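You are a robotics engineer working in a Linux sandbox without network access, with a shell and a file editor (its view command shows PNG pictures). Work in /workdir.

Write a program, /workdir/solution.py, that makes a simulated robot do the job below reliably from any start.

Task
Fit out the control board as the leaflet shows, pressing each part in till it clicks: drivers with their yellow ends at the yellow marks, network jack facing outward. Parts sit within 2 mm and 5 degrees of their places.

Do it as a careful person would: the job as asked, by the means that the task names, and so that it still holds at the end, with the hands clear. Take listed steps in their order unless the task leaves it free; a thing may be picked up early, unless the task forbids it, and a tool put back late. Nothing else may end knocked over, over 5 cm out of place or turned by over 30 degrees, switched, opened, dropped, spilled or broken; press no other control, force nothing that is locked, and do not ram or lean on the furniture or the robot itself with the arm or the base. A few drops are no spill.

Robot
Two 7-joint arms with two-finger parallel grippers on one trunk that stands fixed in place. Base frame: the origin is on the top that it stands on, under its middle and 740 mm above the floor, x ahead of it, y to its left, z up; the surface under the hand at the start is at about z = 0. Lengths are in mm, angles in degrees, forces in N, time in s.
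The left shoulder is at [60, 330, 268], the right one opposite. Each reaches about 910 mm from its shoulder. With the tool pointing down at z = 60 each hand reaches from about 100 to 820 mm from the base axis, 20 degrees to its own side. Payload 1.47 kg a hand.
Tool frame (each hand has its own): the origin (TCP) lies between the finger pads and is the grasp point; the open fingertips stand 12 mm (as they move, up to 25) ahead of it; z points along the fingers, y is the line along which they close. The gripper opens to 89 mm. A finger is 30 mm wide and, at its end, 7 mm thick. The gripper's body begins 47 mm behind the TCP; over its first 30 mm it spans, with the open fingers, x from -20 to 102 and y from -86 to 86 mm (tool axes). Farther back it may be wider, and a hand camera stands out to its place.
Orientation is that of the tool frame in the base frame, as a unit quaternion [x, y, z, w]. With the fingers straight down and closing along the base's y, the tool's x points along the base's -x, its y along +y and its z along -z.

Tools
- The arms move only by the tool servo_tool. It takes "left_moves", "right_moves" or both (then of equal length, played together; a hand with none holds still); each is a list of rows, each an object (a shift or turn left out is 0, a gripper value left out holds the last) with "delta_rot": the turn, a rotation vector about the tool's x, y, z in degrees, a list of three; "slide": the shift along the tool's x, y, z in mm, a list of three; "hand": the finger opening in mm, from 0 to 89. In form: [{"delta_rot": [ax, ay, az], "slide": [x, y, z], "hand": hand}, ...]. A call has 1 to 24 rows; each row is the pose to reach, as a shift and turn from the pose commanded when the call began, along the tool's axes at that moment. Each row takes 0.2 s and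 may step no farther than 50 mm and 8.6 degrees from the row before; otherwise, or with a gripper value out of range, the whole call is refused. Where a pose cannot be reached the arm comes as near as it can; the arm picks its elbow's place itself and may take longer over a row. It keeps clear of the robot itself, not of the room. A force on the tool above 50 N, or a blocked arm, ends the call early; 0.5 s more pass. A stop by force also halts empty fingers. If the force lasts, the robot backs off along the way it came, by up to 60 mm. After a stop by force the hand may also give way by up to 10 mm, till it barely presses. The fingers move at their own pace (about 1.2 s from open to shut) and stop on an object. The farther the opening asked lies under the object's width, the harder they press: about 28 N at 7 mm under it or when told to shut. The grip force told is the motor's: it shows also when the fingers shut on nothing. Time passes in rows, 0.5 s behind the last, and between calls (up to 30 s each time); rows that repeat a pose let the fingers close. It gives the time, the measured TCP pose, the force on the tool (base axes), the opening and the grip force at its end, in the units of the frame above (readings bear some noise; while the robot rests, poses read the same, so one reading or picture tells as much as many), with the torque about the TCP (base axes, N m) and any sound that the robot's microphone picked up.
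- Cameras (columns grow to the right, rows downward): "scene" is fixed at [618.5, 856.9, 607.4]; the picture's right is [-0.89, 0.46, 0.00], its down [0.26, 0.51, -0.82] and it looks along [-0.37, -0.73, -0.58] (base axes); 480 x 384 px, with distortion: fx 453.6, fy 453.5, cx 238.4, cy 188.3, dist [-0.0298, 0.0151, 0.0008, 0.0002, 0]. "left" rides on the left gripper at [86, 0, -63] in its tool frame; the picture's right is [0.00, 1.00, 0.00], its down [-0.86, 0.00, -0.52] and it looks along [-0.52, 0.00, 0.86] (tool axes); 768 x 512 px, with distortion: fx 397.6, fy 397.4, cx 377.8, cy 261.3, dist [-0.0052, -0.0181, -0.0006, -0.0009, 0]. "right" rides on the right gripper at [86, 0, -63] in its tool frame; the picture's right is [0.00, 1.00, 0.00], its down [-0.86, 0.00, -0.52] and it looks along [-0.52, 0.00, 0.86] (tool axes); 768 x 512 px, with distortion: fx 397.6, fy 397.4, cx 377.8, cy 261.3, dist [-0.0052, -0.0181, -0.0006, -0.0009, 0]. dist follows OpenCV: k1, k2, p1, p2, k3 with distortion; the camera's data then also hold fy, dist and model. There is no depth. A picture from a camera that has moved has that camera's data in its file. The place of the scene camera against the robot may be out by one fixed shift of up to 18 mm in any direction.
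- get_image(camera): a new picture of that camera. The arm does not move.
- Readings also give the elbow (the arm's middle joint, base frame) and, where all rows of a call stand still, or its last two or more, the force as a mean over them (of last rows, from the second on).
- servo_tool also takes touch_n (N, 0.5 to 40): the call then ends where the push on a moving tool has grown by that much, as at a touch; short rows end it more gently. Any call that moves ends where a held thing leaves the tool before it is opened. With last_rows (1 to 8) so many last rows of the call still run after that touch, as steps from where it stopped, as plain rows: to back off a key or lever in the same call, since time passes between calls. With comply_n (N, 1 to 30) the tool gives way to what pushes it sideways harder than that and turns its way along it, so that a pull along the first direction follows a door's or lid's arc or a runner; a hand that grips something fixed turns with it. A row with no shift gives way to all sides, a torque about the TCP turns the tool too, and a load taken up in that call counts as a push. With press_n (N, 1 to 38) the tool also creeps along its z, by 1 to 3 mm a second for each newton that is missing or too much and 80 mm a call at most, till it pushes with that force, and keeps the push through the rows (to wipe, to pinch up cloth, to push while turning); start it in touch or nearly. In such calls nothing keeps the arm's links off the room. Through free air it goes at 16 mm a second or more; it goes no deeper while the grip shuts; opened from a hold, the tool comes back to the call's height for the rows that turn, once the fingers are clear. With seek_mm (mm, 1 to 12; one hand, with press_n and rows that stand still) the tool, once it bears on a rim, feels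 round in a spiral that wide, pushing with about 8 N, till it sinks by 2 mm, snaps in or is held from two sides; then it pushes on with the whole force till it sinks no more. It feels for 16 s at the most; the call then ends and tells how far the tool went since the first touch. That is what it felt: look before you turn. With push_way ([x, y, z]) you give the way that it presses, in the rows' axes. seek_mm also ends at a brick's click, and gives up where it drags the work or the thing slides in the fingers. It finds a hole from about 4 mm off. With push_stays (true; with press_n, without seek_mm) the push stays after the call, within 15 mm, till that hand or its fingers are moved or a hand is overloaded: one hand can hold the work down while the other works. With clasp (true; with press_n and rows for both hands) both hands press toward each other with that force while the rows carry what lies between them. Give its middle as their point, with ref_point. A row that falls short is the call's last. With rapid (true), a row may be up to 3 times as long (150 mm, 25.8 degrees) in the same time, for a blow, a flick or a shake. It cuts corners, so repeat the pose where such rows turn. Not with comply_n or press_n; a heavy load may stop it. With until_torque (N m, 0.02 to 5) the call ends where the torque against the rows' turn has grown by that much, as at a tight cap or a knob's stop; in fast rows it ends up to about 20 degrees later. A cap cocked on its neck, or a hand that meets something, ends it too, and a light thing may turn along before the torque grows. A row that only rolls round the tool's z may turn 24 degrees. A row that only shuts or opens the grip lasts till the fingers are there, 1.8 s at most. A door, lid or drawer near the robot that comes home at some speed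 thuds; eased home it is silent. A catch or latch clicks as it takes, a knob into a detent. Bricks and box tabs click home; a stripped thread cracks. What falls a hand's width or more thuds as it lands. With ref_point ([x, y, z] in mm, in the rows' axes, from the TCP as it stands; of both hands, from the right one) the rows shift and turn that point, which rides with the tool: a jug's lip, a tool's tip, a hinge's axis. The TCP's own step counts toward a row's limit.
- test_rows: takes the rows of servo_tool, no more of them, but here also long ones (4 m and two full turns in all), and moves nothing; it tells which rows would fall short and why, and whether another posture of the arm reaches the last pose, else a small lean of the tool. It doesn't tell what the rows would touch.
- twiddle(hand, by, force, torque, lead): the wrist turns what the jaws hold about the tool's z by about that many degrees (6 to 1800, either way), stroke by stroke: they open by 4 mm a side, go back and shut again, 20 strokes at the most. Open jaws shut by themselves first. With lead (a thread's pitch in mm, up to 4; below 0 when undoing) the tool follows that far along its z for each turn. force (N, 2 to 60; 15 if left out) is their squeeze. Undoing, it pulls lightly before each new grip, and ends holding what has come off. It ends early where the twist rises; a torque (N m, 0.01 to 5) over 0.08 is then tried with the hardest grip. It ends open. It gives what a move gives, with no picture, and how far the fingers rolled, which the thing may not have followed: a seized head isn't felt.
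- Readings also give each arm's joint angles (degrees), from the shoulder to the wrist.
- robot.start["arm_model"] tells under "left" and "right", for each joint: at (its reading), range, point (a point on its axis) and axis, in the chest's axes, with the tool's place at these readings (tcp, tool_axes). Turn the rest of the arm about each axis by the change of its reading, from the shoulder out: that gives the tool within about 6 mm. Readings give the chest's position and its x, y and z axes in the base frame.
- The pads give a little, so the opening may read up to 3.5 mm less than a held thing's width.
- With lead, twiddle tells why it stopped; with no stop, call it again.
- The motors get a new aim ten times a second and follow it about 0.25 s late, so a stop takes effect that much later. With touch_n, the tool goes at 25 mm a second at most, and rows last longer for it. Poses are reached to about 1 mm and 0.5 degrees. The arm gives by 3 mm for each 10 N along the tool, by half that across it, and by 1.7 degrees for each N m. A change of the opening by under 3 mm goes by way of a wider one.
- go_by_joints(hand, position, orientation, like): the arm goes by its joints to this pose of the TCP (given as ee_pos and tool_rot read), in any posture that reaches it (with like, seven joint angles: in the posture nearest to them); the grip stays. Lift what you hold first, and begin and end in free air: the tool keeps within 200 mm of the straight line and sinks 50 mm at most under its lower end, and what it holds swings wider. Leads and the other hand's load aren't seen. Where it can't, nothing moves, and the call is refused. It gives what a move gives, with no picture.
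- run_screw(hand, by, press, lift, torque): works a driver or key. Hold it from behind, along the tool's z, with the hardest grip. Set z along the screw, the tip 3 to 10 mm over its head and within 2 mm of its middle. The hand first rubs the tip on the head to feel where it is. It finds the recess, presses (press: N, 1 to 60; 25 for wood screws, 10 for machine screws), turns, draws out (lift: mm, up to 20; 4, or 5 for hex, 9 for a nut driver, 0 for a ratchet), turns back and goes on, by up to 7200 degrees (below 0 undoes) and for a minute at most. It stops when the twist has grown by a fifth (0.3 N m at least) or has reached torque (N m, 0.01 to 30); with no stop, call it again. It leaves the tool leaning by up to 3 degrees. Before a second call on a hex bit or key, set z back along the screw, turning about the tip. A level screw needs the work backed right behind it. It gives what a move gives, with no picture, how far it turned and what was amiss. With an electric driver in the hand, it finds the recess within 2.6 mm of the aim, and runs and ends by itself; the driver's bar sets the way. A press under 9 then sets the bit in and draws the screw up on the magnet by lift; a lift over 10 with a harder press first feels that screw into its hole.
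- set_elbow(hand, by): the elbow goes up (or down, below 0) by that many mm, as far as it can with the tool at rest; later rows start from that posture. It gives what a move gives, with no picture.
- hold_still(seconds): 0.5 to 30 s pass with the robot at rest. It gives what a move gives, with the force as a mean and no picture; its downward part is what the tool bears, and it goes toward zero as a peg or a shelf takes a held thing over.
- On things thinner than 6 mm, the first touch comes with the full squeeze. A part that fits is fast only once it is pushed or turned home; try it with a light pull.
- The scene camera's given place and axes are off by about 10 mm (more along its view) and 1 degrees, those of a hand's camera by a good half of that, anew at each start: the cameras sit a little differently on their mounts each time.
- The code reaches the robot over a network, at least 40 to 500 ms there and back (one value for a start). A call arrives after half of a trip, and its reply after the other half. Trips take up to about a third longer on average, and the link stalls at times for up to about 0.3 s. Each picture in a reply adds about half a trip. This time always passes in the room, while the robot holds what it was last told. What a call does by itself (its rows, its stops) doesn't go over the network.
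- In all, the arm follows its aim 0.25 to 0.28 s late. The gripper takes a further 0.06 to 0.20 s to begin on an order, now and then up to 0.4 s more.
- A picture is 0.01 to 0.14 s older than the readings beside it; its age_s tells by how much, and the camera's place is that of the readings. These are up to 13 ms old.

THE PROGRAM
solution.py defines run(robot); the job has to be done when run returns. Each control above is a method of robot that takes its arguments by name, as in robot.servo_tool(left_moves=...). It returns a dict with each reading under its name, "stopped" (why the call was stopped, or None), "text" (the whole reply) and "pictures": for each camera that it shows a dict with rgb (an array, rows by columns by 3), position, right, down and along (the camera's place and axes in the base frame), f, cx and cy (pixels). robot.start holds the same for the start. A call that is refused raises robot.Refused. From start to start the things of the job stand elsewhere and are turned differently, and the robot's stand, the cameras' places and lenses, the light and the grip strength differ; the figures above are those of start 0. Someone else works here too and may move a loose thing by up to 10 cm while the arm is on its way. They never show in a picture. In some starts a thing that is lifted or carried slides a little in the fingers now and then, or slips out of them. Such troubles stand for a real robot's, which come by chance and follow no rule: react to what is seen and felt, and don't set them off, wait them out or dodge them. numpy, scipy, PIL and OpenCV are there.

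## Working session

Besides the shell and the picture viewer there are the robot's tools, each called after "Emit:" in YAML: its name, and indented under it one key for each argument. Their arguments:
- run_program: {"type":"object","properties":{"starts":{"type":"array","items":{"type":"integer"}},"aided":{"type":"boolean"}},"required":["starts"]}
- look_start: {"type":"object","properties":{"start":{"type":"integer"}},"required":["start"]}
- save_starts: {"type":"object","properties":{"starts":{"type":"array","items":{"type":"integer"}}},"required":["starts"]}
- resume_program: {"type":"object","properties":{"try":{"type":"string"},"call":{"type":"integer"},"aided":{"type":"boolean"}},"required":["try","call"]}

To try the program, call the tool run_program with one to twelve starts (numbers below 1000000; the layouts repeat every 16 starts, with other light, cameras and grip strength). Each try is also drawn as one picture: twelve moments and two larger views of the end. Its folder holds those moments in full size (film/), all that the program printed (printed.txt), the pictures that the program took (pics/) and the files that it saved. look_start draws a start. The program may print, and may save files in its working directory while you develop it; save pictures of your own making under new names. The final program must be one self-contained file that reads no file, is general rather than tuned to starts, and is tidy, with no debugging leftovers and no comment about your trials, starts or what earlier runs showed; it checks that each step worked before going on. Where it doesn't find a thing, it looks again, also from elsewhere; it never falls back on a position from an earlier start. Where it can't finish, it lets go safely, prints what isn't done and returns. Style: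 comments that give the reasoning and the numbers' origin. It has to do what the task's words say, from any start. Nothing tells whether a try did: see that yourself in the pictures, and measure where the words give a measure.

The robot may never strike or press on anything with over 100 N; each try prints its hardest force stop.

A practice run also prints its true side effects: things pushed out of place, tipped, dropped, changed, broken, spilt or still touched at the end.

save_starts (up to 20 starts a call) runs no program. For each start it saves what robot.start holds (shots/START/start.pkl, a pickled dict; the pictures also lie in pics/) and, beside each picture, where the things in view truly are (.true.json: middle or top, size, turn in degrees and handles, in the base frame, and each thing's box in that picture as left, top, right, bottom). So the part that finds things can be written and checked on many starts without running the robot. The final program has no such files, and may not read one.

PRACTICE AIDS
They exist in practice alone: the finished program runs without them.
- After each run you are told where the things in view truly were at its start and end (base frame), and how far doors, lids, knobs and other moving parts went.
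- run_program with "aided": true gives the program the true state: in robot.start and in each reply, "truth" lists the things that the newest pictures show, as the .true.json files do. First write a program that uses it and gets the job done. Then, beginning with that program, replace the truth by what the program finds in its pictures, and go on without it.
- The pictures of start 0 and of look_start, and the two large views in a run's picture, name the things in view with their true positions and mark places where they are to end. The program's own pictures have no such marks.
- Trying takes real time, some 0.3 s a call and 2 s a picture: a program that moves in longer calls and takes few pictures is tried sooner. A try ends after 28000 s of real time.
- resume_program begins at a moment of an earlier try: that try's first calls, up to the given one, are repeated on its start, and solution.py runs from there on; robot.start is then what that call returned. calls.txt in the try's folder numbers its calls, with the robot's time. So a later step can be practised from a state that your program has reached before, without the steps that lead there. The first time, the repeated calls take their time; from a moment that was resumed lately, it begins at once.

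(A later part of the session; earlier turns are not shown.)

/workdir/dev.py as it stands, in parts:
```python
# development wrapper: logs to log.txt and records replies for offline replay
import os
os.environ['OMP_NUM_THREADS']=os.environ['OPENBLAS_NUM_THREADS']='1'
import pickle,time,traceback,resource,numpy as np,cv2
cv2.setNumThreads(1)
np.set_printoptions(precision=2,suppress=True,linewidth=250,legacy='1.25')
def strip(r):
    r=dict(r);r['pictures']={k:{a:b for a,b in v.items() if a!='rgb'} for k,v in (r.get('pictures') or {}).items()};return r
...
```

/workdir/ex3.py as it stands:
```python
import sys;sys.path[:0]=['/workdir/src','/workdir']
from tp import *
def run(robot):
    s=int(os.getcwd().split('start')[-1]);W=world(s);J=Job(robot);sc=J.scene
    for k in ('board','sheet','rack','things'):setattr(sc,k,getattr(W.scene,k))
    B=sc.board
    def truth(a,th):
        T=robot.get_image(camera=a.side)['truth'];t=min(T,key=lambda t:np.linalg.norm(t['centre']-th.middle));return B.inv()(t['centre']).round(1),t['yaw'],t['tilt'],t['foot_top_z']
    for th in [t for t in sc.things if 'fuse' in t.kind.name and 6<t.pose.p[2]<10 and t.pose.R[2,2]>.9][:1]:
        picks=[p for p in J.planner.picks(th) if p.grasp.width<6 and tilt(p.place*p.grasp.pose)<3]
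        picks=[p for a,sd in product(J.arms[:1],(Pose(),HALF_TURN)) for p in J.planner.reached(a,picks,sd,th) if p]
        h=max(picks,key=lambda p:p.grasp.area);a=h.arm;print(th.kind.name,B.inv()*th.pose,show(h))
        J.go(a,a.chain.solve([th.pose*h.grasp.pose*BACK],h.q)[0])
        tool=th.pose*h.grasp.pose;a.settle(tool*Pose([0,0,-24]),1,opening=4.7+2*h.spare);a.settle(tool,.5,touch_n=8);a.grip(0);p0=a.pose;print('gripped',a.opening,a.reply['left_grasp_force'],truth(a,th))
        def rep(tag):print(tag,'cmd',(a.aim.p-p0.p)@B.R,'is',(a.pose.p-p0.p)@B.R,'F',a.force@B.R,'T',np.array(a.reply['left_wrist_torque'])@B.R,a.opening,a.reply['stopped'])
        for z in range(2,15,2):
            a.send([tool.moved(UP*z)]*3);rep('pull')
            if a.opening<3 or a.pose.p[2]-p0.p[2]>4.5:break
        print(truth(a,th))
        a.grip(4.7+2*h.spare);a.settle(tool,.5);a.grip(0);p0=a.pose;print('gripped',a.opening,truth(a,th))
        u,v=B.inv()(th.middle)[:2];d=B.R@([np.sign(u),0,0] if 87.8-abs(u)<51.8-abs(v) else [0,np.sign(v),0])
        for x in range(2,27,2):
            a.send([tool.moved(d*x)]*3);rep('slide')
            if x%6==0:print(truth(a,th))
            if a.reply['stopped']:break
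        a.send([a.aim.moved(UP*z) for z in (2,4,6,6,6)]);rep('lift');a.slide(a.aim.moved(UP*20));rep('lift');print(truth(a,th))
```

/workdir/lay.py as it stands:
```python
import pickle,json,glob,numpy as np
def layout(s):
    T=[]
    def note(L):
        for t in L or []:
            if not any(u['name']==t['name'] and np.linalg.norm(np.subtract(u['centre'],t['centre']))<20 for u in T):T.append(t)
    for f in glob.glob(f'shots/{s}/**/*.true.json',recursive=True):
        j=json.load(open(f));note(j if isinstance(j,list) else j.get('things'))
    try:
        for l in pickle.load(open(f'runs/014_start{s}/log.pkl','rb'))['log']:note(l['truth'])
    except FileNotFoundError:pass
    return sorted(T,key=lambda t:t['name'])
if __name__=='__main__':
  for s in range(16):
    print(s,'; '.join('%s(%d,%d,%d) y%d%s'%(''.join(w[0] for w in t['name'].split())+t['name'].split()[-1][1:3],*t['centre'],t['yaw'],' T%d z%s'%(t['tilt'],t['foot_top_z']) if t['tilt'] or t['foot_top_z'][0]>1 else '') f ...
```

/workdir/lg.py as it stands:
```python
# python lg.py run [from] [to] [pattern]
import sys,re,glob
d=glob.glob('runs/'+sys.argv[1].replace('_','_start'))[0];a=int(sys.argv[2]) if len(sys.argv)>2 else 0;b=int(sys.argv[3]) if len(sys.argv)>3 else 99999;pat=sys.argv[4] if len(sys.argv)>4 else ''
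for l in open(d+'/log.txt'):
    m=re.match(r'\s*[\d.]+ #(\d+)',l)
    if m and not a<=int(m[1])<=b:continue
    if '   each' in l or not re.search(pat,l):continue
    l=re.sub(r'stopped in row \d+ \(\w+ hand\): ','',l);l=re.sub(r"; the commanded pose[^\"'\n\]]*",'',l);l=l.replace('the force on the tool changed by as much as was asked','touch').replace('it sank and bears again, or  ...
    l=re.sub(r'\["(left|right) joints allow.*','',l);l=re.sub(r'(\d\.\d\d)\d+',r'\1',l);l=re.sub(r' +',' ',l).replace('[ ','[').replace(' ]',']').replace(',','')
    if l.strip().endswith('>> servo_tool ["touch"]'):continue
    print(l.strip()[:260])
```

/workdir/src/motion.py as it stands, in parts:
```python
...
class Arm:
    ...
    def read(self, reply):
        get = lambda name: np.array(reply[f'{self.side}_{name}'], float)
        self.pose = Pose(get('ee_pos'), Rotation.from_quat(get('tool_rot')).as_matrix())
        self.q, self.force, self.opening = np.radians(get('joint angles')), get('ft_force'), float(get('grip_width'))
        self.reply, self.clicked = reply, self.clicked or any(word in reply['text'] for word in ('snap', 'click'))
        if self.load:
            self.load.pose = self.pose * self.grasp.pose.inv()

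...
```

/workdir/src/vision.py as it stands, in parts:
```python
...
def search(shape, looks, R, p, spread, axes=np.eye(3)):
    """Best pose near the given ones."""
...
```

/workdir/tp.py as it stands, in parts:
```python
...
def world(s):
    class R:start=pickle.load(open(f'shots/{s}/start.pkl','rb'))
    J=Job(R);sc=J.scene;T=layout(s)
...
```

```bash
cd /workdir && python - <<'E'
s=open('ex3.py').read()
s=s.replace("from tp import *\n","import os\nHERE=os.getcwd();os.chdir('/workdir')\nfrom tp import *\n").replace("s=int(os.getcwd().split('start')[-1])","s=int(HERE.split('start')[-1])")
open('ex3.py','w').write(s)
E
cp ex3.py solution.py; cat runs/021_start7/printed.txt | tail -5; python lg.py 020_10 0 9999 'TRUE|refit|TROUBLE|>>|refused' | grep -v 'heard: snap' | head -60
```

```text
    from tp import *
  File "/workdir/tp.py", line 6, in <module>
    LAB=pickle.load(open('lab.pkl','rb'))
                    ~~~~^^^^^^^^^^^^^^^^
FileNotFoundError: [Errno 2] No such file or directory: 'lab.pkl'
76.5 #48 TRUE in hand [0.96 -0.38 0.27] tilt 91/88 yaw 36/99
76.5 #48 refit [-0.12 -0.02 -0.03 -0.05 0.62 0.05] 140 303 0.59
79.5 #49 >> servo_tool ["touch's line as far along as the tool got"]
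113.0 #66 TRUE in hand [0.06 -0.45 0.84] tilt 2/0 yaw -135/-135
113.0 #66 refit [0.22 0.43 0.25 0.15 -0.25 0.17] 165 234 0.71
154.1 #94 TRUE in hand [0.18 0.35 -0.45] tilt 0/0 yaw -135/-135
154.1 #94 refit [-0.01 0.37 0. 0.15 0.06 0.07] 169 225 0.73
191.7 #114 TRUE in hand [0.08 0.26 -0.58] tilt 0/0 yaw -135/-135
191.7 #114 refit [-0.19 0.54 -0.22 0.15 0.32 0.06] 165 225 0.7
226.9 #137 TRUE in hand [-0.81 0.28 0.1] tilt 0/0 yaw -135/-135
226.9 #137 refit [0.16 0.6 0.16 0.14 -0.2 -0.] 126 225 0.55
254.1 #155 TRUE in hand [-0.26 0.46 0.1] tilt 0/0 yaw -135/-135
254.1 #155 refit [-0.22 -0. -0.44 -0.02 1.2 0.01] 237 400 0.93
280.1 #169 TROUBLE the blue fuse is no longer where it was
308.9 #188 TRUE in hand [1.2 -0.02 -0.19] tilt 60/60 yaw 63/63
308.9 #188 refit [0.04 0.02 -0.11 -0.03 -0.29 0.03] 53 260 0.5
312.4 #191 TRUE in hand [1.15 -0.02 -0.13] tilt 60/60 yaw 63/63
312.4 #191 refit [0.24 -0.16 -0.3 -0.07 0.2 0.06] 86 356 0.51
326.8 #202 TRUE in hand [-0.7 0.37 -0.75] tilt 1/0 yaw 45/45
326.8 #202 refit [-0.09 0.43 -0.09 0.06 0.21 0.03] 20 86 0.62
368.6 #231 TROUBLE the fingers missed the red fuse
391.5 #247 TROUBLE the fingers missed the red fuse
414.1 #258 >> servo_tool ['the force on the tool passed its limit at 50 N (the readings are from after the stop)']
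418.5 #261 TROUBLE the fingers missed the red fuse
437.4 #271 >> servo_tool ["touch's line as far along as the tool got"]
441.3 #274 TROUBLE the fingers missed the red fuse
470.1 #292 TROUBLE the fingers missed the red fuse
495.1 #309 TRUE in hand [-0.88 -0.79 -0.47] tilt 55/55 yaw -90/-92
495.1 #309 refit [-0.2 0.11 -0.23 -0.07 -0.02 0.] 85 85 0.62
503.9 #315 TRUE in hand [-1.34 -0.76 -0.98] tilt 55/55 yaw -90/-92
503.9 #315 refit [-0.54 0.13 -0.19 0.07 0.02 -0.21] 140 188 0.46
528.5 #330 TRUE in hand [0.41 -0.18 0.69] tilt 1/0 yaw -135/-135
528.5 #330 refit [0.12 0.45 0.19 -0.01 -0.36 0.03] 72 83 0.73
563.3 #352 TRUE in hand [-0.5 -0.09 -0.2] tilt 0/0 yaw -135/-135
563.3 #352 refit [-0.06 0.36 0.15 0.02 0.38 0.04] -392 1054 0.78
597.8 #374 >> servo_tool ['right hand out of reach approached as far as the arm can: row 2 (row 2: the arm would meet the other arm; short by 10.0 mm and 0.0 degrees)']
603.4 #377 TRUE in hand [1.2 -0.02 -0.14] tilt 0/0 yaw -136/-135
603.4 #377 refit [0.36 0.63 0.48 0.09 -0.84 0.02] 101 332 0.73
641.4 #401 TRUE in hand [0.22 -0.09 2.3] tilt 0/0 yaw -135/-135
641.4 #401 refit [-0.19 0.41 -0.14 -0.06 0.21 0.07] 0 294 0.49
```

Emit:
run_program:
  starts: [7,12,15]
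  aided: true

```text
start 7: the program crashed; ended at 0 s after 0 calls; force stops 0; side effects: none; picture: runs/022_start7/film.png
truly, at the start (base frame, mm): blue motor driver middle [420.0, 440.0, 11.0], turned 69.0 degrees; blue motor driver middle [304.0, 319.0, 11.0], turned -146.0 degrees; blue motor driver middle [482.0, 314.0, 11.0], turned -100.0 degrees; red motor driver middle [452.0, 275.0, 11.0], turned -129.0 degrees; network module middle [245.0, 405.0, 12.0], turned 13.0 degrees; red fuse middle [287.0, 147.0, 18.0], turned -17.0 degrees; blue fuse middle [370.0, 181.0, 18.0], turned -114.0 degrees; fuse cover middle [188.0, -103.0, 13.0], turned 129.0 degrees; terminal block middle [241.0, 1.0, 11.0], turned -5.0 degrees; terminal block middle [122.0, 166.0, 11.0], turned -135.0 degrees; control board leaflet middle [520.0, -37.0, 133.0], turned -138.0 degrees; fuse rack middle [124.0, 18.0, 7.0], turned -135.0 degrees
truly, at the end (base frame, mm): blue motor driver middle [420.0, 440.0, 11.0], turned 69.0 degrees; blue motor driver middle [304.0, 319.0, 11.0], turned -146.0 degrees; blue motor driver middle [482.0, 314.0, 11.0], turned -100.0 degrees; red motor driver middle [452.0, 275.0, 11.0], turned -129.0 degrees; network module middle [245.0, 405.0, 12.0], turned 13.0 degrees; red fuse middle [287.0, 147.0, 18.0], turned -17.0 degrees; blue fuse middle [370.0, 181.0, 18.0], turned -114.0 degrees; fuse cover middle [188.0, -103.0, 13.0], turned 129.0 degrees; terminal block middle [241.0, 1.0, 11.0], turned -5.0 degrees; terminal block middle [122.0, 166.0, 11.0], turned -135.0 degrees; control board leaflet middle [520.0, -37.0, 133.0], turned -138.0 degrees; fuse rack middle [124.0, 18.0, 7.0], turned -135.0 degrees
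Traceback (most recent call last):
FileNotFoundError: [Errno 2] No such file or directory: '.link/up'

start 12: the program crashed; ended at 0 s after 0 calls; force stops 0; side effects: none; picture: runs/022_start12/film.png
truly, at the start (base frame, mm): blue motor driver middle [433.0, 381.0, 11.0], turned 40.0 degrees; blue motor driver middle [359.0, 466.0, 11.0], turned -64.0 degrees; blue motor driver middle [501.0, 449.0, 11.0], turned -64.0 degrees; red motor driver middle [557.0, 328.0, 11.0], turned 120.0 degrees; network module middle [516.0, 296.0, 12.0], turned 167.0 degrees; red fuse middle [356.0, 294.0, 18.0], turned -143.0 degrees; blue fuse middle [169.0, 189.0, 2.0], turned 70.0 degrees; terminal block middle [429.0, 121.0, 11.0], turned 45.0 degrees; control board leaflet middle [539.0, -35.0, 133.0], turned -133.0 degrees; fuse rack middle [194.0, 88.0, 7.0], turned -135.0 degrees
truly, at the end (base frame, mm): blue motor driver middle [433.0, 381.0, 11.0], turned 40.0 degrees; blue motor driver middle [359.0, 466.0, 11.0], turned -64.0 degrees; blue motor driver middle [501.0, 449.0, 11.0], turned -64.0 degrees; red motor driver middle [557.0, 328.0, 11.0], turned 120.0 degrees; network module middle [516.0, 296.0, 12.0], turned 167.0 degrees; red fuse middle [356.0, 294.0, 18.0], turned -143.0 degrees; blue fuse middle [169.0, 189.0, 2.0], turned 70.0 degrees; terminal block middle [429.0, 121.0, 11.0], turned 45.0 degrees; control board leaflet middle [539.0, -35.0, 133.0], turned -133.0 degrees; fuse rack middle [194.0, 88.0, 7.0], turned -135.0 degrees
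Traceback (most recent call last):
FileNotFoundError: [Errno 2] No such file or directory: '.link/up'

start 15: the program crashed; ended at 0 s after 0 calls; force stops 0; side effects: none; picture: runs/022_start15/film.png
truly, at the start (base frame, mm): blue motor driver middle [629.0, 331.0, 11.0], turned -104.0 degrees; blue motor driver middle [374.0, 414.0, 11.0], turned 38.0 degrees; blue motor driver middle [529.0, 479.0, 11.0], turned 3.0 degrees; red motor driver middle [603.0, 274.0, 11.0], turned 123.0 degrees; network module middle [491.0, 210.0, 12.0], turned 48.0 degrees; red fuse middle [295.0, 162.0, 18.0], turned -28.0 degrees; blue fuse middle [238.0, 277.0, 2.0], turned 13.0 degrees; terminal block middle [44.0, 98.0, 11.0], turned -83.0 degrees; control board leaflet middle [539.0, 15.0, 133.0], turned -132.0 degrees; fuse rack middle [194.0, 88.0, 7.0], turned -135.0 degrees
truly, at the end (base frame, mm): blue motor driver middle [629.0, 331.0, 11.0], turned -104.0 degrees; blue motor driver middle [374.0, 414.0, 11.0], turned 38.0 degrees; blue motor driver middle [529.0, 479.0, 11.0], turned 3.0 degrees; red motor driver middle [603.0, 274.0, 11.0], turned 123.0 degrees; network module middle [491.0, 210.0, 12.0], turned 48.0 degrees; red fuse middle [295.0, 162.0, 18.0], turned -28.0 degrees; blue fuse middle [238.0, 277.0, 2.0], turned 13.0 degrees; terminal block middle [44.0, 98.0, 11.0], turned -83.0 degrees; control board leaflet middle [539.0, 15.0, 133.0], turned -132.0 degrees; fuse rack middle [194.0, 88.0, 7.0], turned -135.0 degrees
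Traceback (most recent call last):
FileNotFoundError: [Errno 2] No such file or directory: '.link/up'
```

```bash
cd /workdir && sed -i "s#open('lab.pkl'#open('/workdir/lab.pkl'#; s#open(f'shots/#open(f'/workdir/shots/#" tp.py && sed -i "s#glob.glob(f'shots/#glob.glob(f'/workdir/shots/#; s#open(f'runs/014#open(f'/workdir/runs/014#" lay.py && sed -i "s#;os.chdir('/workdir')##" ex3.py && cp ex3.py solution.py && cd /tmp && python -c "
import sys;sys.path[:0]=['/workdir/src','/workdir']
from tp import *
for s in (7,12,15):
    W=world(s);print([(t.kind.name,t.pose) for t in W.scene.things if 'fuse' in t.kind.name])"
```

```text
[('blue fuse', [370. 181.   8.] [-114.    0.    0.]), ('fuse cover', [ 188. -103.    0.] [129.   0.   0.]), ('red fuse', [287. 147.   8.] [-17.   0.   0.])]
[('blue fuse', [166.2 180.    1.8] [68.2 87.6 -1.5]), ('fuse cover', [207. -39.   0.] [-52.   0.   0.]), ('red fuse', [356. 294.   8.] [-143.    0.    0.])]
[('blue fuse', [228.7 274.9   1.8] [13.  88.1 -0. ]), ('red fuse', [295. 162.   8.] [-28.   0.   0.])]
```

Emit:
run_program:
  starts: [7,12,15]
  aided: true

```text
start 7: the program ran to its end; ended at 55 s after 46 calls; force stops 0; side effects: board fuse blue is still touched; picture: runs/023_start7/film.png
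truly, at the start (base frame, mm): blue motor driver middle [420.0, 440.0, 11.0], turned 69.0 degrees; blue motor driver middle [304.0, 319.0, 11.0], turned -146.0 degrees; blue motor driver middle [482.0, 314.0, 11.0], turned -100.0 degrees; red motor driver middle [452.0, 275.0, 11.0], turned -129.0 degrees; network module middle [245.0, 405.0, 12.0], turned 13.0 degrees; red fuse middle [287.0, 147.0, 18.0], turned -17.0 degrees; blue fuse middle [370.0, 181.0, 18.0], turned -114.0 degrees; fuse cover middle [188.0, -103.0, 13.0], turned 129.0 degrees; terminal block middle [241.0, 1.0, 11.0], turned -5.0 degrees; terminal block middle [122.0, 166.0, 11.0], turned -135.0 degrees; control board leaflet middle [520.0, -37.0, 133.0], turned -138.0 degrees; fuse rack middle [124.0, 18.0, 7.0], turned -135.0 degrees
truly, at the end (base frame, mm): blue motor driver middle [420.0, 440.0, 11.0], turned 69.0 degrees; blue motor driver middle [304.0, 319.0, 11.0], turned -146.0 degrees; blue motor driver middle [482.0, 314.0, 11.0], turned -100.0 degrees; red motor driver middle [452.0, 275.0, 11.0], turned -129.0 degrees; network module middle [245.0, 405.0, 12.0], turned 13.0 degrees; red fuse middle [287.0, 147.0, 18.0], turned -17.0 degrees; blue fuse middle [385.0, 202.0, 43.0], turned -114.0 degrees; fuse cover middle [188.0, -103.0, 13.0], turned 129.0 degrees; terminal block middle [241.0, 1.0, 11.0], turned -5.0 degrees; terminal block middle [122.0, 166.0, 11.0], turned -135.0 degrees; control board leaflet middle [520.0, -37.0, 133.0], turned -138.0 degrees; fuse rack middle [124.0, 18.0, 7.0], turned -135.0 degrees
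2.33 -23.2 ] T [0.23 0.04 0.03] 5.2 None
pull cmd [ 0.26  0.07 10.1 ] is [ 0.64 -2.9   0.5 ] F [ -0.07   2.76 -27.9 ] T [0.18 0.04 0.02] 5.2 None
pull cmd [ 0.26  0.07 12.1 ] is [ 1.06 -3.61  0.8 ] F [ -1.2    0.78 -31.8 ] T [0.16 0.1  0.  ] 5.2 None
pull cmd [-1.98  3.39 17.4 ] is [-1.98  3.39 17.4 ] F [ 0.28 -0.71  0.2 ] T [-0.01  0.03 -0.02] 0.0 stopped in row 3 (left hand): the held thing left the tool; the commanded pose is now the measured one
(array([-83.9,  35.4,   2.4]), -114.0, 0, [8.0, 27.0])
gripped 5.4 (array([-83.9,  35.4,   2.4]), -114.0, 2, [8.0, 27.0])
slide cmd [-1.95 -0.85  0.1 ] is [-0.85 -0.28 -0.1 ] F [ 3.54 -0.28 -0.1 ] T [-0.02 -0.09  0.03] 5.4 None
slide cmd [-3.95 -0.85  0.1 ] is [-1.98 -0.28  0.  ] F [ 3.61 -0.07  0.2 ] T [-0.04 -0.12  0.03] 5.4 None
slide cmd [-5.95 -0.85  0.1 ] is [-3.54  0.   -0.1 ] F [ 3.75 -0.78  1.4 ] T [-0.05 -0.11  0.04] 5.4 None
(array([-86.7,  35.4,   2.4]), -114.0, 1, [8.0, 27.0])
slide cmd [-7.95 -0.85  0.1 ] is [-5.87  0.07 -0.1 ] F [5.87 0.35 1.4 ] T [-0.   -0.16  0.04] 5.4 None
slide cmd [-9.95 -0.85  0.1 ] is [-10.61  -0.71  -0.4 ] F [ 0.64 -0.64  0.  ] T [0.   0.01 0.02] 5.4 None
slide cmd [-11.95  -0.85   0.1 ] is [-12.45  -0.57  -0.2 ] F [ 0.49 -0.07  0.9 ] T [-0.03 -0.01  0.  ] 5.4 None
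(array([-95.2,  35.4,   2.4]), -114.0, 1, [8.0, 27.0])
slide cmd [-13.95  -0.85   0.1 ] is [-14.85  -0.57  -0.2 ] F [ 1.06 -0.21  0.  ] T [ 0.01 -0.04  0.03] 5.4 None
slide cmd [-15.95  -0.85   0.1 ] is [-16.9   -0.64  -0.2 ] F [0.21 0.07 1.  ] T [0.01 0.01 0.01] 5.4 None
slide cmd [-17.95  -0.85   0.1 ] is [-18.74  -1.63  -0.3 ] F [ 0.99 -0.71  0.2 ] T [-0.04  0.01 -0.01] 5.4 None
(array([-102.2,   33.9,    1.4]), -114.0, 1, [8.0, 27.0])
slide cmd [-19.95  -0.85   0.1 ] is [-20.36  -0.71  -0.3 ] F [-0.14  0.42 -0.2 ] T [-0.04 -0.02 -0.01] 5.4 None
slide cmd [-21.95  -0.85   0.1 ] is [-22.63  -0.99  -0.5 ] F [-0.57 -0.99  0.1 ] T [-0.01  0.02 -0.02] 5.4 None
slide cmd [-23.95  -0.85   0.1 ] is [-24.75  -0.99  -0.3 ] F [-0.   -0.28  0.5 ] T [ 0.01  0.01 -0.02] 5.4 None
(array([-107.9,   35.4,    1.4]), -114.0, 0, [8.0, 27.0])
slide cmd [-25.95  -0.85   0.1 ] is [-26.59  -0.57  -0.3 ] F [ 0.35 -0.21 -0.6 ] T [ 0.01 -0.    0.03] 5.4 None
lift cmd [-25.95  -0.85   6.1 ] is [-27.72  -0.71   6.  ] F [ 0.28 -0.99  0.1 ] T [ 0.    0.   -0.02] 5.4 None
lift cmd [-25.95  -0.85  26.1 ] is [-26.73  -0.57  25.4 ] F [-0.64  0.21  0.6 ] T [-0.02  0.01 -0.01] 5.4 None
(array([-110. ,   34.6,   27.4]), -114.0, 0, [33.0, 53.0])

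start 12: the program ran to its end; ended at 67 s after 50 calls; force stops 0; side effects: none; picture: runs/023_start12/film.png
truly, at the start (base frame, mm): blue motor driver middle [433.0, 381.0, 11.0], turned 40.0 degrees; blue motor driver middle [359.0, 466.0, 11.0], turned -64.0 degrees; blue motor driver middle [501.0, 449.0, 11.0], turned -64.0 degrees; red motor driver middle [557.0, 328.0, 11.0], turned 120.0 degrees; network module middle [516.0, 296.0, 12.0], turned 167.0 degrees; red fuse middle [356.0, 294.0, 18.0], turned -143.0 degrees; blue fuse middle [169.0, 189.0, 2.0], turned 70.0 degrees; terminal block middle [429.0, 121.0, 11.0], turned 45.0 degrees; control board leaflet middle [539.0, -35.0, 133.0], turned -133.0 degrees; fuse rack middle [194.0, 88.0, 7.0], turned -135.0 degrees
truly, at the end (base frame, mm): blue motor driver middle [433.0, 381.0, 11.0], turned 40.0 degrees; blue motor driver middle [359.0, 466.0, 11.0], turned -64.0 degrees; blue motor driver middle [501.0, 449.0, 11.0], turned -64.0 degrees; red motor driver middle [557.0, 328.0, 11.0], turned 120.0 degrees; network module middle [516.0, 296.0, 12.0], turned 167.0 degrees; red fuse middle [305.0, 311.0, 2.0], turned -27.0 degrees; blue fuse middle [169.0, 189.0, 2.0], turned 70.0 degrees; fuse cover middle [207.0, -39.0, 13.0], turned -52.0 degrees; terminal block middle [429.0, 121.0, 11.0], turned 45.0 degrees; fuse rack middle [194.0, 88.0, 7.0], turned -135.0 degrees; control board leaflet middle [539.0, -35.0, 133.0], turned -133.0 degrees
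07 -15.2 ] T [-0.15 -0.05 -0.02] 5.1 None
pull cmd [-0.13 -0.71  7.8 ] is [ 0.78 -1.48  0.2 ] F [ -1.56   1.27 -22.3 ] T [-0.15  0.05 -0.01] 5.1 None
pull cmd [-0.13 -0.71  9.8 ] is [ 1.27 -1.7   0.8 ] F [ -1.48  -0.07 -24.5 ] T [-0.23  0.06  0.02] 5.1 None
pull cmd [-0.13 -0.71 11.8 ] is [ 1.56 -2.4   2.  ] F [  0.28   1.41 -27.1 ] T [-0.21  0.08  0.  ] 5.1 None
pull cmd [-0.13 -0.71 13.8 ] is [ 2.05 -2.76  5.4 ] F [ -1.48  -3.32 -23.1 ] T [-0.3   0.08 -0.03] 5.1 None
(array([-52.3, -54.4,   3.4]), -143.0, 7, [9.0, 30.0])
gripped 5.3 (array([-54.4, -53.7,   2.4]), -143.0, 2, [8.0, 28.0])
slide cmd [-0.48 -1.65 -0.5 ] is [-0.78 -0.35 -0.2 ] F [1.48 0.49 0.1 ] T [ 0.03 -0.03 -0.02] 5.3 None
slide cmd [-0.48 -3.65 -0.5 ] is [-1.13 -1.41  0.  ] F [-1.34  2.62  0.2 ] T [0.06 0.01 0.01] 5.3 None
slide cmd [-0.48 -5.65 -0.5 ] is [-0.78 -3.04 -0.1 ] F [-0.92  4.88 -0.3 ] T [0.13 0.06 0.01] 5.3 None
(array([-55.2, -57.3,   2.4]), -143.0, 2, [8.0, 27.0])
slide cmd [-0.48 -7.65 -0.5 ] is [-0.99 -6.08  0.2 ] F [-0.07  0.64  3.  ] T [ 0.05 -0.01  0.  ] 5.3 None
slide cmd [-0.48 -9.65 -0.5 ] is [-1.27 -8.91 -0.7 ] F [-0.21  0.35  0.9 ] T [ 0.01 -0.04  0.  ] 5.3 None
slide cmd [ -0.48 -11.65  -0.5 ] is [ -0.42 -10.47  -0.4 ] F [-0.57  0.    1.  ] T [-0.03  0.    0.  ] 5.3 None
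(array([-54.4, -65.1,   1.4]), -143.0, 2, [8.0, 27.0])
slide cmd [ -0.48 -13.65  -0.5 ] is [ -0.78 -12.8   -0.4 ] F [0.57 0.28 0.4 ] T [-0.   -0.01 -0.02] 5.3 None
slide cmd [ -0.48 -15.65  -0.5 ] is [ -0.78 -14.92  -0.5 ] F [-0.35  0.07 -0.5 ] T [ 0.03 -0.01  0.  ] 5.3 None
slide cmd [ -0.48 -17.65  -0.5 ] is [ -1.06 -17.04  -0.3 ] F [-0.49  0.07 -1.1 ] T [ 0.03 -0.03  0.03] 5.3 None
(array([-55.9, -70.7,   2.4]), -143.0, 2, [8.0, 27.0])
slide cmd [ -0.48 -19.65  -0.5 ] is [ -0.07 -18.74   0.9 ] F [0.49 0.35 0.2 ] T [0.   0.03 0.01] 5.3 None
slide cmd [ -0.48 -21.65  -0.5 ] is [ -1.13 -20.36   0.8 ] F [-0.35  0.07 -0.2 ] T [-0.01  0.01  0.02] 5.3 None
slide cmd [ -0.48 -23.65  -0.5 ] is [ -0.71 -22.91   0.8 ] F [ 0.49  0.35 -0.3 ] T [ 0.02 -0.01  0.  ] 5.3 None
(array([-55.2, -77.1,   2.4]), -143.0, 2, [9.0, 28.0])
slide cmd [ -0.48 -25.65  -0.5 ] is [ -0.99 -25.17   0.5 ] F [-0.64  0.64 -0.4 ] T [-0.03  0.01  0.02] 5.3 None
lift cmd [ -0.48 -25.65   5.5 ] is [ -1.13 -25.17   5.8 ] F [-0.35  0.21  0.3 ] T [ 0.01  0.01 -0.02] 5.3 None
lift cmd [ -0.48 -25.65  25.5 ] is [ -0.78 -25.53  25.7 ] F [-0.35  0.35 -0.4 ] T [-0.   -0.03  0.  ] 4.2 None
(array([-29.7, -99.7, -11.6]), 40.0, 87, [-1.0, 8.0])

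start 15: the program ran to its end; ended at 54 s after 46 calls; force stops 0; side effects: board fuse red is still touched; picture: runs/023_start15/film.png
truly, at the start (base frame, mm): blue motor driver middle [629.0, 331.0, 11.0], turned -104.0 degrees; blue motor driver middle [374.0, 414.0, 11.0], turned 38.0 degrees; blue motor driver middle [529.0, 479.0, 11.0], turned 3.0 degrees; red motor driver middle [603.0, 274.0, 11.0], turned 123.0 degrees; network module middle [491.0, 210.0, 12.0], turned 48.0 degrees; red fuse middle [295.0, 162.0, 18.0], turned -28.0 degrees; blue fuse middle [238.0, 277.0, 2.0], turned 13.0 degrees; terminal block middle [44.0, 98.0, 11.0], turned -83.0 degrees; control board leaflet middle [539.0, 15.0, 133.0], turned -132.0 degrees; fuse rack middle [194.0, 88.0, 7.0], turned -135.0 degrees
truly, at the end (base frame, mm): blue motor driver middle [629.0, 331.0, 11.0], turned -104.0 degrees; blue motor driver middle [374.0, 414.0, 11.0], turned 38.0 degrees; blue motor driver middle [529.0, 479.0, 11.0], turned 3.0 degrees; red motor driver middle [603.0, 274.0, 11.0], turned 123.0 degrees; network module middle [491.0, 210.0, 12.0], turned 48.0 degrees; red fuse middle [276.0, 142.0, 42.0], turned -28.0 degrees; blue fuse middle [238.0, 277.0, 2.0], turned 13.0 degrees; fuse cover middle [164.0, -89.0, 13.0], turned 46.0 degrees; terminal block middle [44.0, 98.0, 11.0], turned -83.0 degrees; terminal block middle [89.0, 44.0, 11.0], turned -71.0 degrees; fuse rack middle [194.0, 88.0, 7.0], turned -135.0 degrees; control board leaflet middle [539.0, 15.0, 133.0], turned -132.0 degrees
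 [8.0, 27.0])
pull cmd [-0.07 -0.07  1.5 ] is [ 0.07 -0.35  0.1 ] F [ 0.07  0.35 -5.8 ] T [ 0.01 -0.01 -0.02] 5.3 None
pull cmd [-0.07 -0.07  3.5 ] is [ 0.42 -0.85 -0.1 ] F [ -1.27   1.27 -11.4 ] T [0.06 0.06 0.  ] 5.3 None
pull cmd [-0.07 -0.07  5.5 ] is [ 0.49 -1.2   0.1 ] F [  0.64   0.21 -18.1 ] T [-0.   -0.03 -0.03] 5.3 None
pull cmd [-0.07 -0.07  7.5 ] is [ 0.28 -1.56  2.5 ] F [  0.35   0.35 -18.2 ] T [0.04 0.01 0.02] 5.3 None
pull cmd [-0.07 -0.07  9.5 ] is [ 0.78 -1.2   5.1 ] F [ -1.41  -0.57 -16.  ] T [-0.03  0.    0.01] 5.3 None
(array([82.7, -1.4,  2.4]), -28.0, 1, [8.0, 28.0])
gripped 5.1 (array([83.4, -0.7,  2.4]), -28.0, 1, [8.0, 27.0])
slide cmd [ 2.    0.14 -0.3 ] is [ 0.71 -0.14 -0.2 ] F [-2.62 -0.35  0.1 ] T [0.   0.06 0.  ] 5.1 None
slide cmd [ 4.    0.14 -0.3 ] is [ 2.4  -0.28 -0.2 ] F [-4.17  0.64  0.3 ] T [ 0.01  0.16 -0.02] 5.1 None
slide cmd [ 6.    0.14 -0.3 ] is [ 4.03 -0.21 -0.2 ] F [-4.95  0.85 -0.9 ] T [ 0.    0.1  -0.01] 5.1 None
(array([87. , -1.4,  2.4]), -28.0, 1, [8.0, 27.0])
slide cmd [ 8.    0.14 -0.3 ] is [ 6.36 -0.14 -0.2 ] F [-5.09 -0.42  0.2 ] T [ 0.    0.17 -0.02] 5.1 None
slide cmd [10.    0.14 -0.3 ] is [ 8.2  0.  -0.2] F [-5.37  0.    0.4 ] T [-0.01  0.13  0.02] 5.1 None
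slide cmd [12.    0.14 -0.3 ] is [10.04 -0.28 -0.2 ] F [-5.44 -0.78  0.2 ] T [ 0.03  0.14 -0.01] 5.1 None
(array([93.3, -0.7,  2.4]), -28.0, 0, [8.0, 27.0])
slide cmd [14.    0.14 -0.3 ] is [13.36  0.07  0.2 ] F [-0.99  0.99  2.4 ] T [0.01 0.01 0.06] 5.1 None
slide cmd [16.    0.14 -0.3 ] is [15.77 -0.07  0.2 ] F [ 0.71 -0.42  0.7 ] T [-0.02 -0.02  0.  ] 5.1 None
slide cmd [18.    0.14 -0.3 ] is [18.24  0.14  0.1 ] F [-0.28  0.    0.4 ] T [-0.03  0.01  0.  ] 5.1 None
(array([100.4,  -0.7,   2.4]), -28.0, 0, [9.0, 28.0])
slide cmd [20.    0.14 -0.3 ] is [19.37 -0.14  0.3 ] F [ 0.49 -0.78 -0.5 ] T [-0.01 -0.01  0.  ] 5.1 None
slide cmd [22.    0.14 -0.3 ] is [21.64  0.    0.1 ] F [-0.28 -0.14 -0.1 ] T [ 0.05  0.02 -0.01] 5.1 None
slide cmd [24.    0.14 -0.3 ] is [23.83 -0.07  0.1 ] F [-0.78 -0.21 -0.5 ] T [-0.01 -0.02 -0.01] 5.1 None
(array([106.1,  -0.7,   2.4]), -28.0, 0, [9.0, 28.0])
slide cmd [26.    0.14 -0.3 ] is [26.16 -0.14  0.3 ] F [ 0.14 -0.28 -0.1 ] T [-0.02 -0.01  0.  ] 5.1 None
lift cmd [26.    0.14  5.7 ] is [25.67  0.78  5.6 ] F [ 0.57 -0.42 -1.  ] T [-0.01  0.01 -0.01] 5.1 None
lift cmd [26.    0.14 25.7 ] is [27.01 -0.28 24.1 ] F [0.78 0.35 0.5 ] T [-0.04  0.   -0.02] 5.1 None
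(array([110.3,  -0.7,  26.4]), -28.0, 0, [33.0, 52.0])
```

```bash
cd /workdir; python lg.py 020_10 200 335 | cut -c1-230 | grep -v 'twin' | head -70
```

```text
326.8 #202 TRUE in hand [-0.7 0.37 -0.75] tilt 1/0 yaw 45/45
326.8 #202 refit [-0.09 0.43 -0.09 0.06 0.21 0.03] 20 86 0.62
334.4 #208 entry 6.5 [-0.21 -0.08 8.84 0.15 -0.03 0.12] [-0.2 -0.2 0.1]
337.2 #209 >> servo_tool ['the left tool went since the first touch: [0.0 -0.1 -4.9]' 'heard: snap' 'sank']
337.2 #209 pressed [0.49 -0.88 0.04 -0.47 -0.02 0.23] [-0.1 -0.2 0.9] True
339.5 #212 confirm blue fuse [-0.54 -0.38 0.22 1.44 -0.37 0.14] off 0.86 score 51 area 100 support 0.61
339.5 #212 ===== red fuse (-68 -28 2.9)
344.8 #216 identify [229.22 159.9 8.92] red fuse [243.5 156.7 9.1] [-104.9 -0. 88.3] score 272 area 370 support 0.77
344.8 #216 plan red fuse (7.0 'r c2.5 w0.8 a30 b5.7 lev4.5 sp5 tilt0 tcp[0. 24.5 -8.5] q[68. 26. 0. 117. -0. 37. 83.]' 'l c2.3 w4.7 a182 b9.7 lev0.0 sp3 tilt0 tcp[0. 3.5 34.2] q[8. -6. 0. 158. -0. 28. -37.]')
356.0 #220 confirm red fuse [-0.17 0.24 -0.06 -1.41 0.91 -1.11] off 0.46 score 120 area 96 support 0.54
366.4 #229 closed right 1.5 0.8 [-0.05 -0. 0.12] [0.4 0.3 -0.8]
368.6 #231 TROUBLE the fingers missed the red fuse
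372.9 #235 identify [229.07 160.42 8.94] red fuse [243.2 157.7 9.] [-106.1 -0. 88.3] score 298 area 298 support 0.88
372.9 #235 plan red fuse (7.3 'r c2.5 w0.8 a30 b5.7 lev4.5 sp5 tilt0 tcp[0. 24.5 -8.5] q[68. 26. 0. 117. -0. 37. -95.]' 'l c2.3 w4.7 a182 b9.7 lev0.0 sp3 tilt0 tcp[0. 3.5 34.2] q[8. -6. 0. 158. -0. 28. 143.]')
379.6 #237 confirm red fuse [0.01 0.3 0.23 0.35 -0.77 1.15] off 0.19 score 106 area 84 support 0.95
389.0 #245 closed right 1.2 0.8 [-0.3 -0. 0.14] [0. -0.6 0.]
391.5 #247 TROUBLE the fingers missed the red fuse
395.9 #251 identify [231.4 160.53 8.96] red fuse [243.4 157.8 8.9] [74.8 0. -88.3] score 258 area 297 support 0.85
395.9 #251 plan red fuse (7.9 'l c2.5 w0.8 a30 b5.7 lev4.5 sp5 tilt0 tcp[0. -24.5 -8.5] q[42. -14. 0. 171. -0. 23. -153.]' 'r c2.9 w4.7 a182 b9.7 lev0.0 sp3 tilt0 tcp[0. 3.5 34.2] q[62. 58. 0. 57. 0. 65. 107.]')
409.3 #255 confirm red fuse [-0.03 -0.25 0.05 -0.78 -0.89 -1.94] off 0.27 score 98 area 86 support 0.74
414.1 #258 >> servo_tool ['the force on the tool passed its limit at 50 N (the readings are from after the stop)']
415.5 #259 closed left 1.1 0.8 [-0.07 0. -0.01] [0.4 1. -0.2]
418.5 #261 TROUBLE the fingers missed the red fuse
423.0 #265 identify [231.79 163.71 8.96] red fuse [243.2 159.3 9.] [74.6 -0. -88.3] score 271 area 303 support 0.90
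423.0 #265 plan red fuse (8.0 'l c2.5 w0.8 a30 b5.7 lev4.5 sp5 tilt0 tcp[0. -24.5 -8.5] q[42. -15. 0. 172. -0. 23. 27.]' 'r c2.9 w4.7 a182 b9.7 lev0.0 sp3 tilt0 tcp[0. 3.5 34.2] q[62. 58. 0. 57. 0. 65. -73.]')
432.3 #267 confirm red fuse [-0.26 -0.64 0.21 -0.02 0.54 -0.67] off 0.64 score 113 area 93 support 0.88
437.4 #271 >> servo_tool ["touch's line as far along as the tool got"]
439.0 #272 closed left 1.1 0.8 [-0.03 -0. 0.05] [-0.2 0.3 0.]
441.3 #274 TROUBLE the fingers missed the red fuse
445.6 #278 identify [228.66 164.38 8.93] red fuse [243.3 160.2 9.1] [-103.9 0. 88.3] score 259 area 297 support 0.72
445.6 #278 plan red fuse (8.0 'r c3.4 w0.8 a18 b3.8 lev4.7 sp5 tilt15 tcp[0. 28.4 -5.] q[73. 27. 0. 116. -24. 39. 106.]' 'l c2.3 w4.7 a182 b9.7 lev0.0 sp3 tilt0 tcp[0. 3.5 34.2] q[8. -6. 0. 158. -0. 28. -37.]')
458.1 #282 confirm red fuse [0.65 -0.17 -0.33 0.18 0.43 0.07] off 0.73 score 116 area 78 support 0.85
467.9 #290 closed right 1.1 0.8 [-0.12 -0. 0.48] [0.2 0.1 -0.9]
470.1 #292 TROUBLE the fingers missed the red fuse
474.8 #296 identify [229.52 163.12 8.8] red fuse [244.1 160.5 9.] [-104.8 0. 88.3] score 296 area 296 support 0.85
474.8 #296 plan red fuse (8.4 'r c3.1 w4.0 a24 b3.3 lev7.6 sp5 tilt15 tcp[0. 28.6 -4.2] q[64. 28. 0. 112. 21. 44. -117.]' 'l c2.9 w4.7 a124 b8.1 lev1.8 sp3 tilt0 tcp[0. -9.5 35.8] q[6. -8. 0. 160. -0. 28. -39.]')
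482.2 #298 confirm red fuse [-0.63 0.31 0.14 0.54 -0.12 0.72] off 0.65 score 86 area 72 support 0.89
490.8 #305 closed right 4.3 4.0 [-0.35 0. -0.02] [0.2 -0.2 0.1]
491.9 #306 lifted [-0.7 0.2 0.4] 4.3
495.1 #309 TRUE in hand [-0.88 -0.79 -0.47] tilt 55/55 yaw -90/-92
495.1 #309 refit [-0.2 0.11 -0.23 -0.07 -0.02 0.] 85 85 0.62
503.9 #315 TRUE in hand [-1.34 -0.76 -0.98] tilt 55/55 yaw -90/-92
503.9 #315 refit [-0.54 0.13 -0.19 0.07 0.02 -0.21] 140 188 0.46
514.6 #323 closed left 5.1 4.7 [-0.45 -0. 0.27] [0.4 -1.2 -0.2]
528.5 #330 TRUE in hand [0.41 -0.18 0.69] tilt 1/0 yaw -135/-135
528.5 #330 refit [0.12 0.45 0.19 -0.01 -0.36 0.03] 72 83 0.73
532.9 #333 entry 6.5 [-0.35 -0.25 8.25 0.11 0.19 -0.13] [-2.3 -1.8 1.4]
536.1 #334 >> servo_tool ['the left tool went since the first touch: [-0.8 -0.7 -5.4]' 'heard: snap' 'sank']
536.1 #334 pressed [-0.35 -1.05 0.35 0.2 -1.08 0.34] [-1.7 -0.3 2.2] True
```

```bash
cd /workdir && for s in 1 2 3 5 7 9 11; do echo "== $s"; python lg.py 020_$s 0 9999 'TRUE|TROUBLE|left the tool|refused|out of reach|limit|pop|thud' | python -c "
import sys,re
for l in sys.stdin:
    m=re.search(r'TRUE in hand \[(.*?)\] tilt (\d+)/(\d+) yaw (-?\d+)/(-?\d+)',l)
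    if m:
        v=[float(x) for x in m[1].split()]
        if max(map(abs,v))<1.3 and abs(int(m[2])-int(m[3]))<3:continue
    print(l.strip()[:150])
" | head -24; done
```

```text
== 1
333.2 #220 >> go_by_joints ['stopped (right hand): the held thing left the tool']
333.2 #220 TROUBLE the right hand did not arrive: stopped (right hand): the held thing left the tool
== 2
213.3 #141 TRUE in hand [0.57 -0.28 -1.58] tilt 0/0 yaw -135/-135
== 3
105.5 #64 TRUE in hand [2.83 10.62 45.19] tilt 37/0 yaw -135/-135
105.5 #64 TROUBLE the blue driver slipped out
106.6 #65 >> go_by_joints ['stopped (left hand): the held thing left the tool']
106.6 #65 TROUBLE the left hand did not arrive: stopped (left hand): the held thing left the tool
132.0 #81 TRUE in hand [-0.03 0.39 1.06] tilt 10/0 yaw 124/120
152.8 #93 TROUBLE the fingers missed the blue driver
391.9 #248 refused it found no way there; nothing moved [73.9 136.7 82.2] [175.9 -36.2 -173.3] [25. 37. -4. -47. 36. 31. -247.]
== 5
89.6 #52 >> servo_tool ['the held thing left the tool']
89.6 #52 TROUBLE the right hand did not arrive: the held thing left the tool
282.9 #173 >> servo_tool ['the held thing left the tool']
282.9 #173 TROUBLE the left hand did not arrive: the held thing left the tool
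301.2 #185 TROUBLE the fingers missed the blue fuse
328.5 #201 TROUBLE the fingers missed the blue fuse
343.0 #209 TROUBLE something new lies next to the blue fuse
353.0 #215 TROUBLE something new lies next to the blue fuse
363.0 #221 TROUBLE something new lies next to the blue fuse
372.9 #227 TROUBLE something new lies next to the blue fuse
382.9 #233 TROUBLE something new lies next to the blue fuse
== 7
79.9 #49 TROUBLE the right hand did not arrive: touch's line as far along as the tool got
81.1 #50 >> servo_tool ['the held thing left the tool']
83.0 #52 TRUE in hand [39.85 -110.38 27.3] tilt 0/0 yaw -17/150
83.0 #52 TROUBLE the red fuse slipped out
172.9 #107 TROUBLE the blue driver is no longer where it was
201.4 #126 TRUE in hand [0.51 -0.06 3.44] tilt 1/0 yaw -135/-135
284.0 #183 TROUBLE the left hand did not arrive: touch's line as far along as the tool got
285.2 #184 >> servo_tool ['the held thing left the tool']
289.0 #186 TRUE in hand [84.95 1.35 37.92] tilt 0/0 yaw -114/-150
289.0 #186 TROUBLE the blue fuse slipped out
308.1 #200 TROUBLE the left hand did not arrive: touch's line as far along as the tool got
309.4 #201 >> servo_tool ['the held thing left the tool']
313.2 #203 TRUE in hand [86.02 1.21 37.05] tilt 0/0 yaw -114/-150
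313.2 #203 TROUBLE the blue fuse slipped out
334.1 #219 TROUBLE the left hand did not arrive: touch's line as far along as the tool got
335.4 #220 >> servo_tool ['the held thing left the tool']
339.2 #222 TRUE in hand [87.18 1.73 36.27] tilt 0/0 yaw -113/30
339.2 #222 TROUBLE the blue fuse slipped out
361.2 #239 TROUBLE the left hand did not arrive: touch's line as far along as the tool got
362.4 #240 >> servo_tool ['the held thing left the tool']
366.2 #242 TRUE in hand [87.05 0.63 36.05] tilt 0/0 yaw -112/30
366.2 #242 TROUBLE the blue fuse slipped out
== 9
288.5 #156 >> servo_tool ['the held thing left the tool']
288.5 #156 TROUBLE the left hand did not arrive: the held thing left the tool
315.0 #173 >> servo_tool ['the held thing left the tool']
315.0 #173 TROUBLE the left hand did not arrive: the held thing left the tool
341.8 #190 >> servo_tool ['the held thing left the tool']
341.8 #190 TROUBLE the left hand did not arrive: the held thing left the tool
368.0 #207 TROUBLE the left hand did not arrive: touch's line as far along as the tool got
369.2 #208 >> servo_tool ['the held thing left the tool']
391.6 #221 >> servo_tool ['the held thing left the tool']
391.6 #221 TROUBLE the left hand did not arrive: the held thing left the tool
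417.7 #237 >> servo_tool ['the held thing left the tool']
417.7 #237 TROUBLE the left hand did not arrive: the held thing left the tool
443.7 #254 >> servo_tool ['the held thing left the tool']
443.7 #254 TROUBLE the left hand did not arrive: the held thing left the tool
470.7 #271 >> servo_tool ['the held thing left the tool']
470.7 #271 TROUBLE the left hand did not arrive: the held thing left the tool
== 11
142.7 #91 TRUE in hand [-1.4 -0.08 -0.22] tilt 0/0 yaw -135/-135
160.8 #104 TROUBLE the fingers missed the red driver
368.9 #250 TRUE in hand [1.92 -0.19 0.32] tilt 20/20 yaw -144/-144
371.9 #253 TRUE in hand [1.42 -0.19 0.47] tilt 20/19 yaw -144/-144
391.8 #268 TRUE in hand [0.63 -0.03 -1.42] tilt 1/0 yaw -135/-135
```

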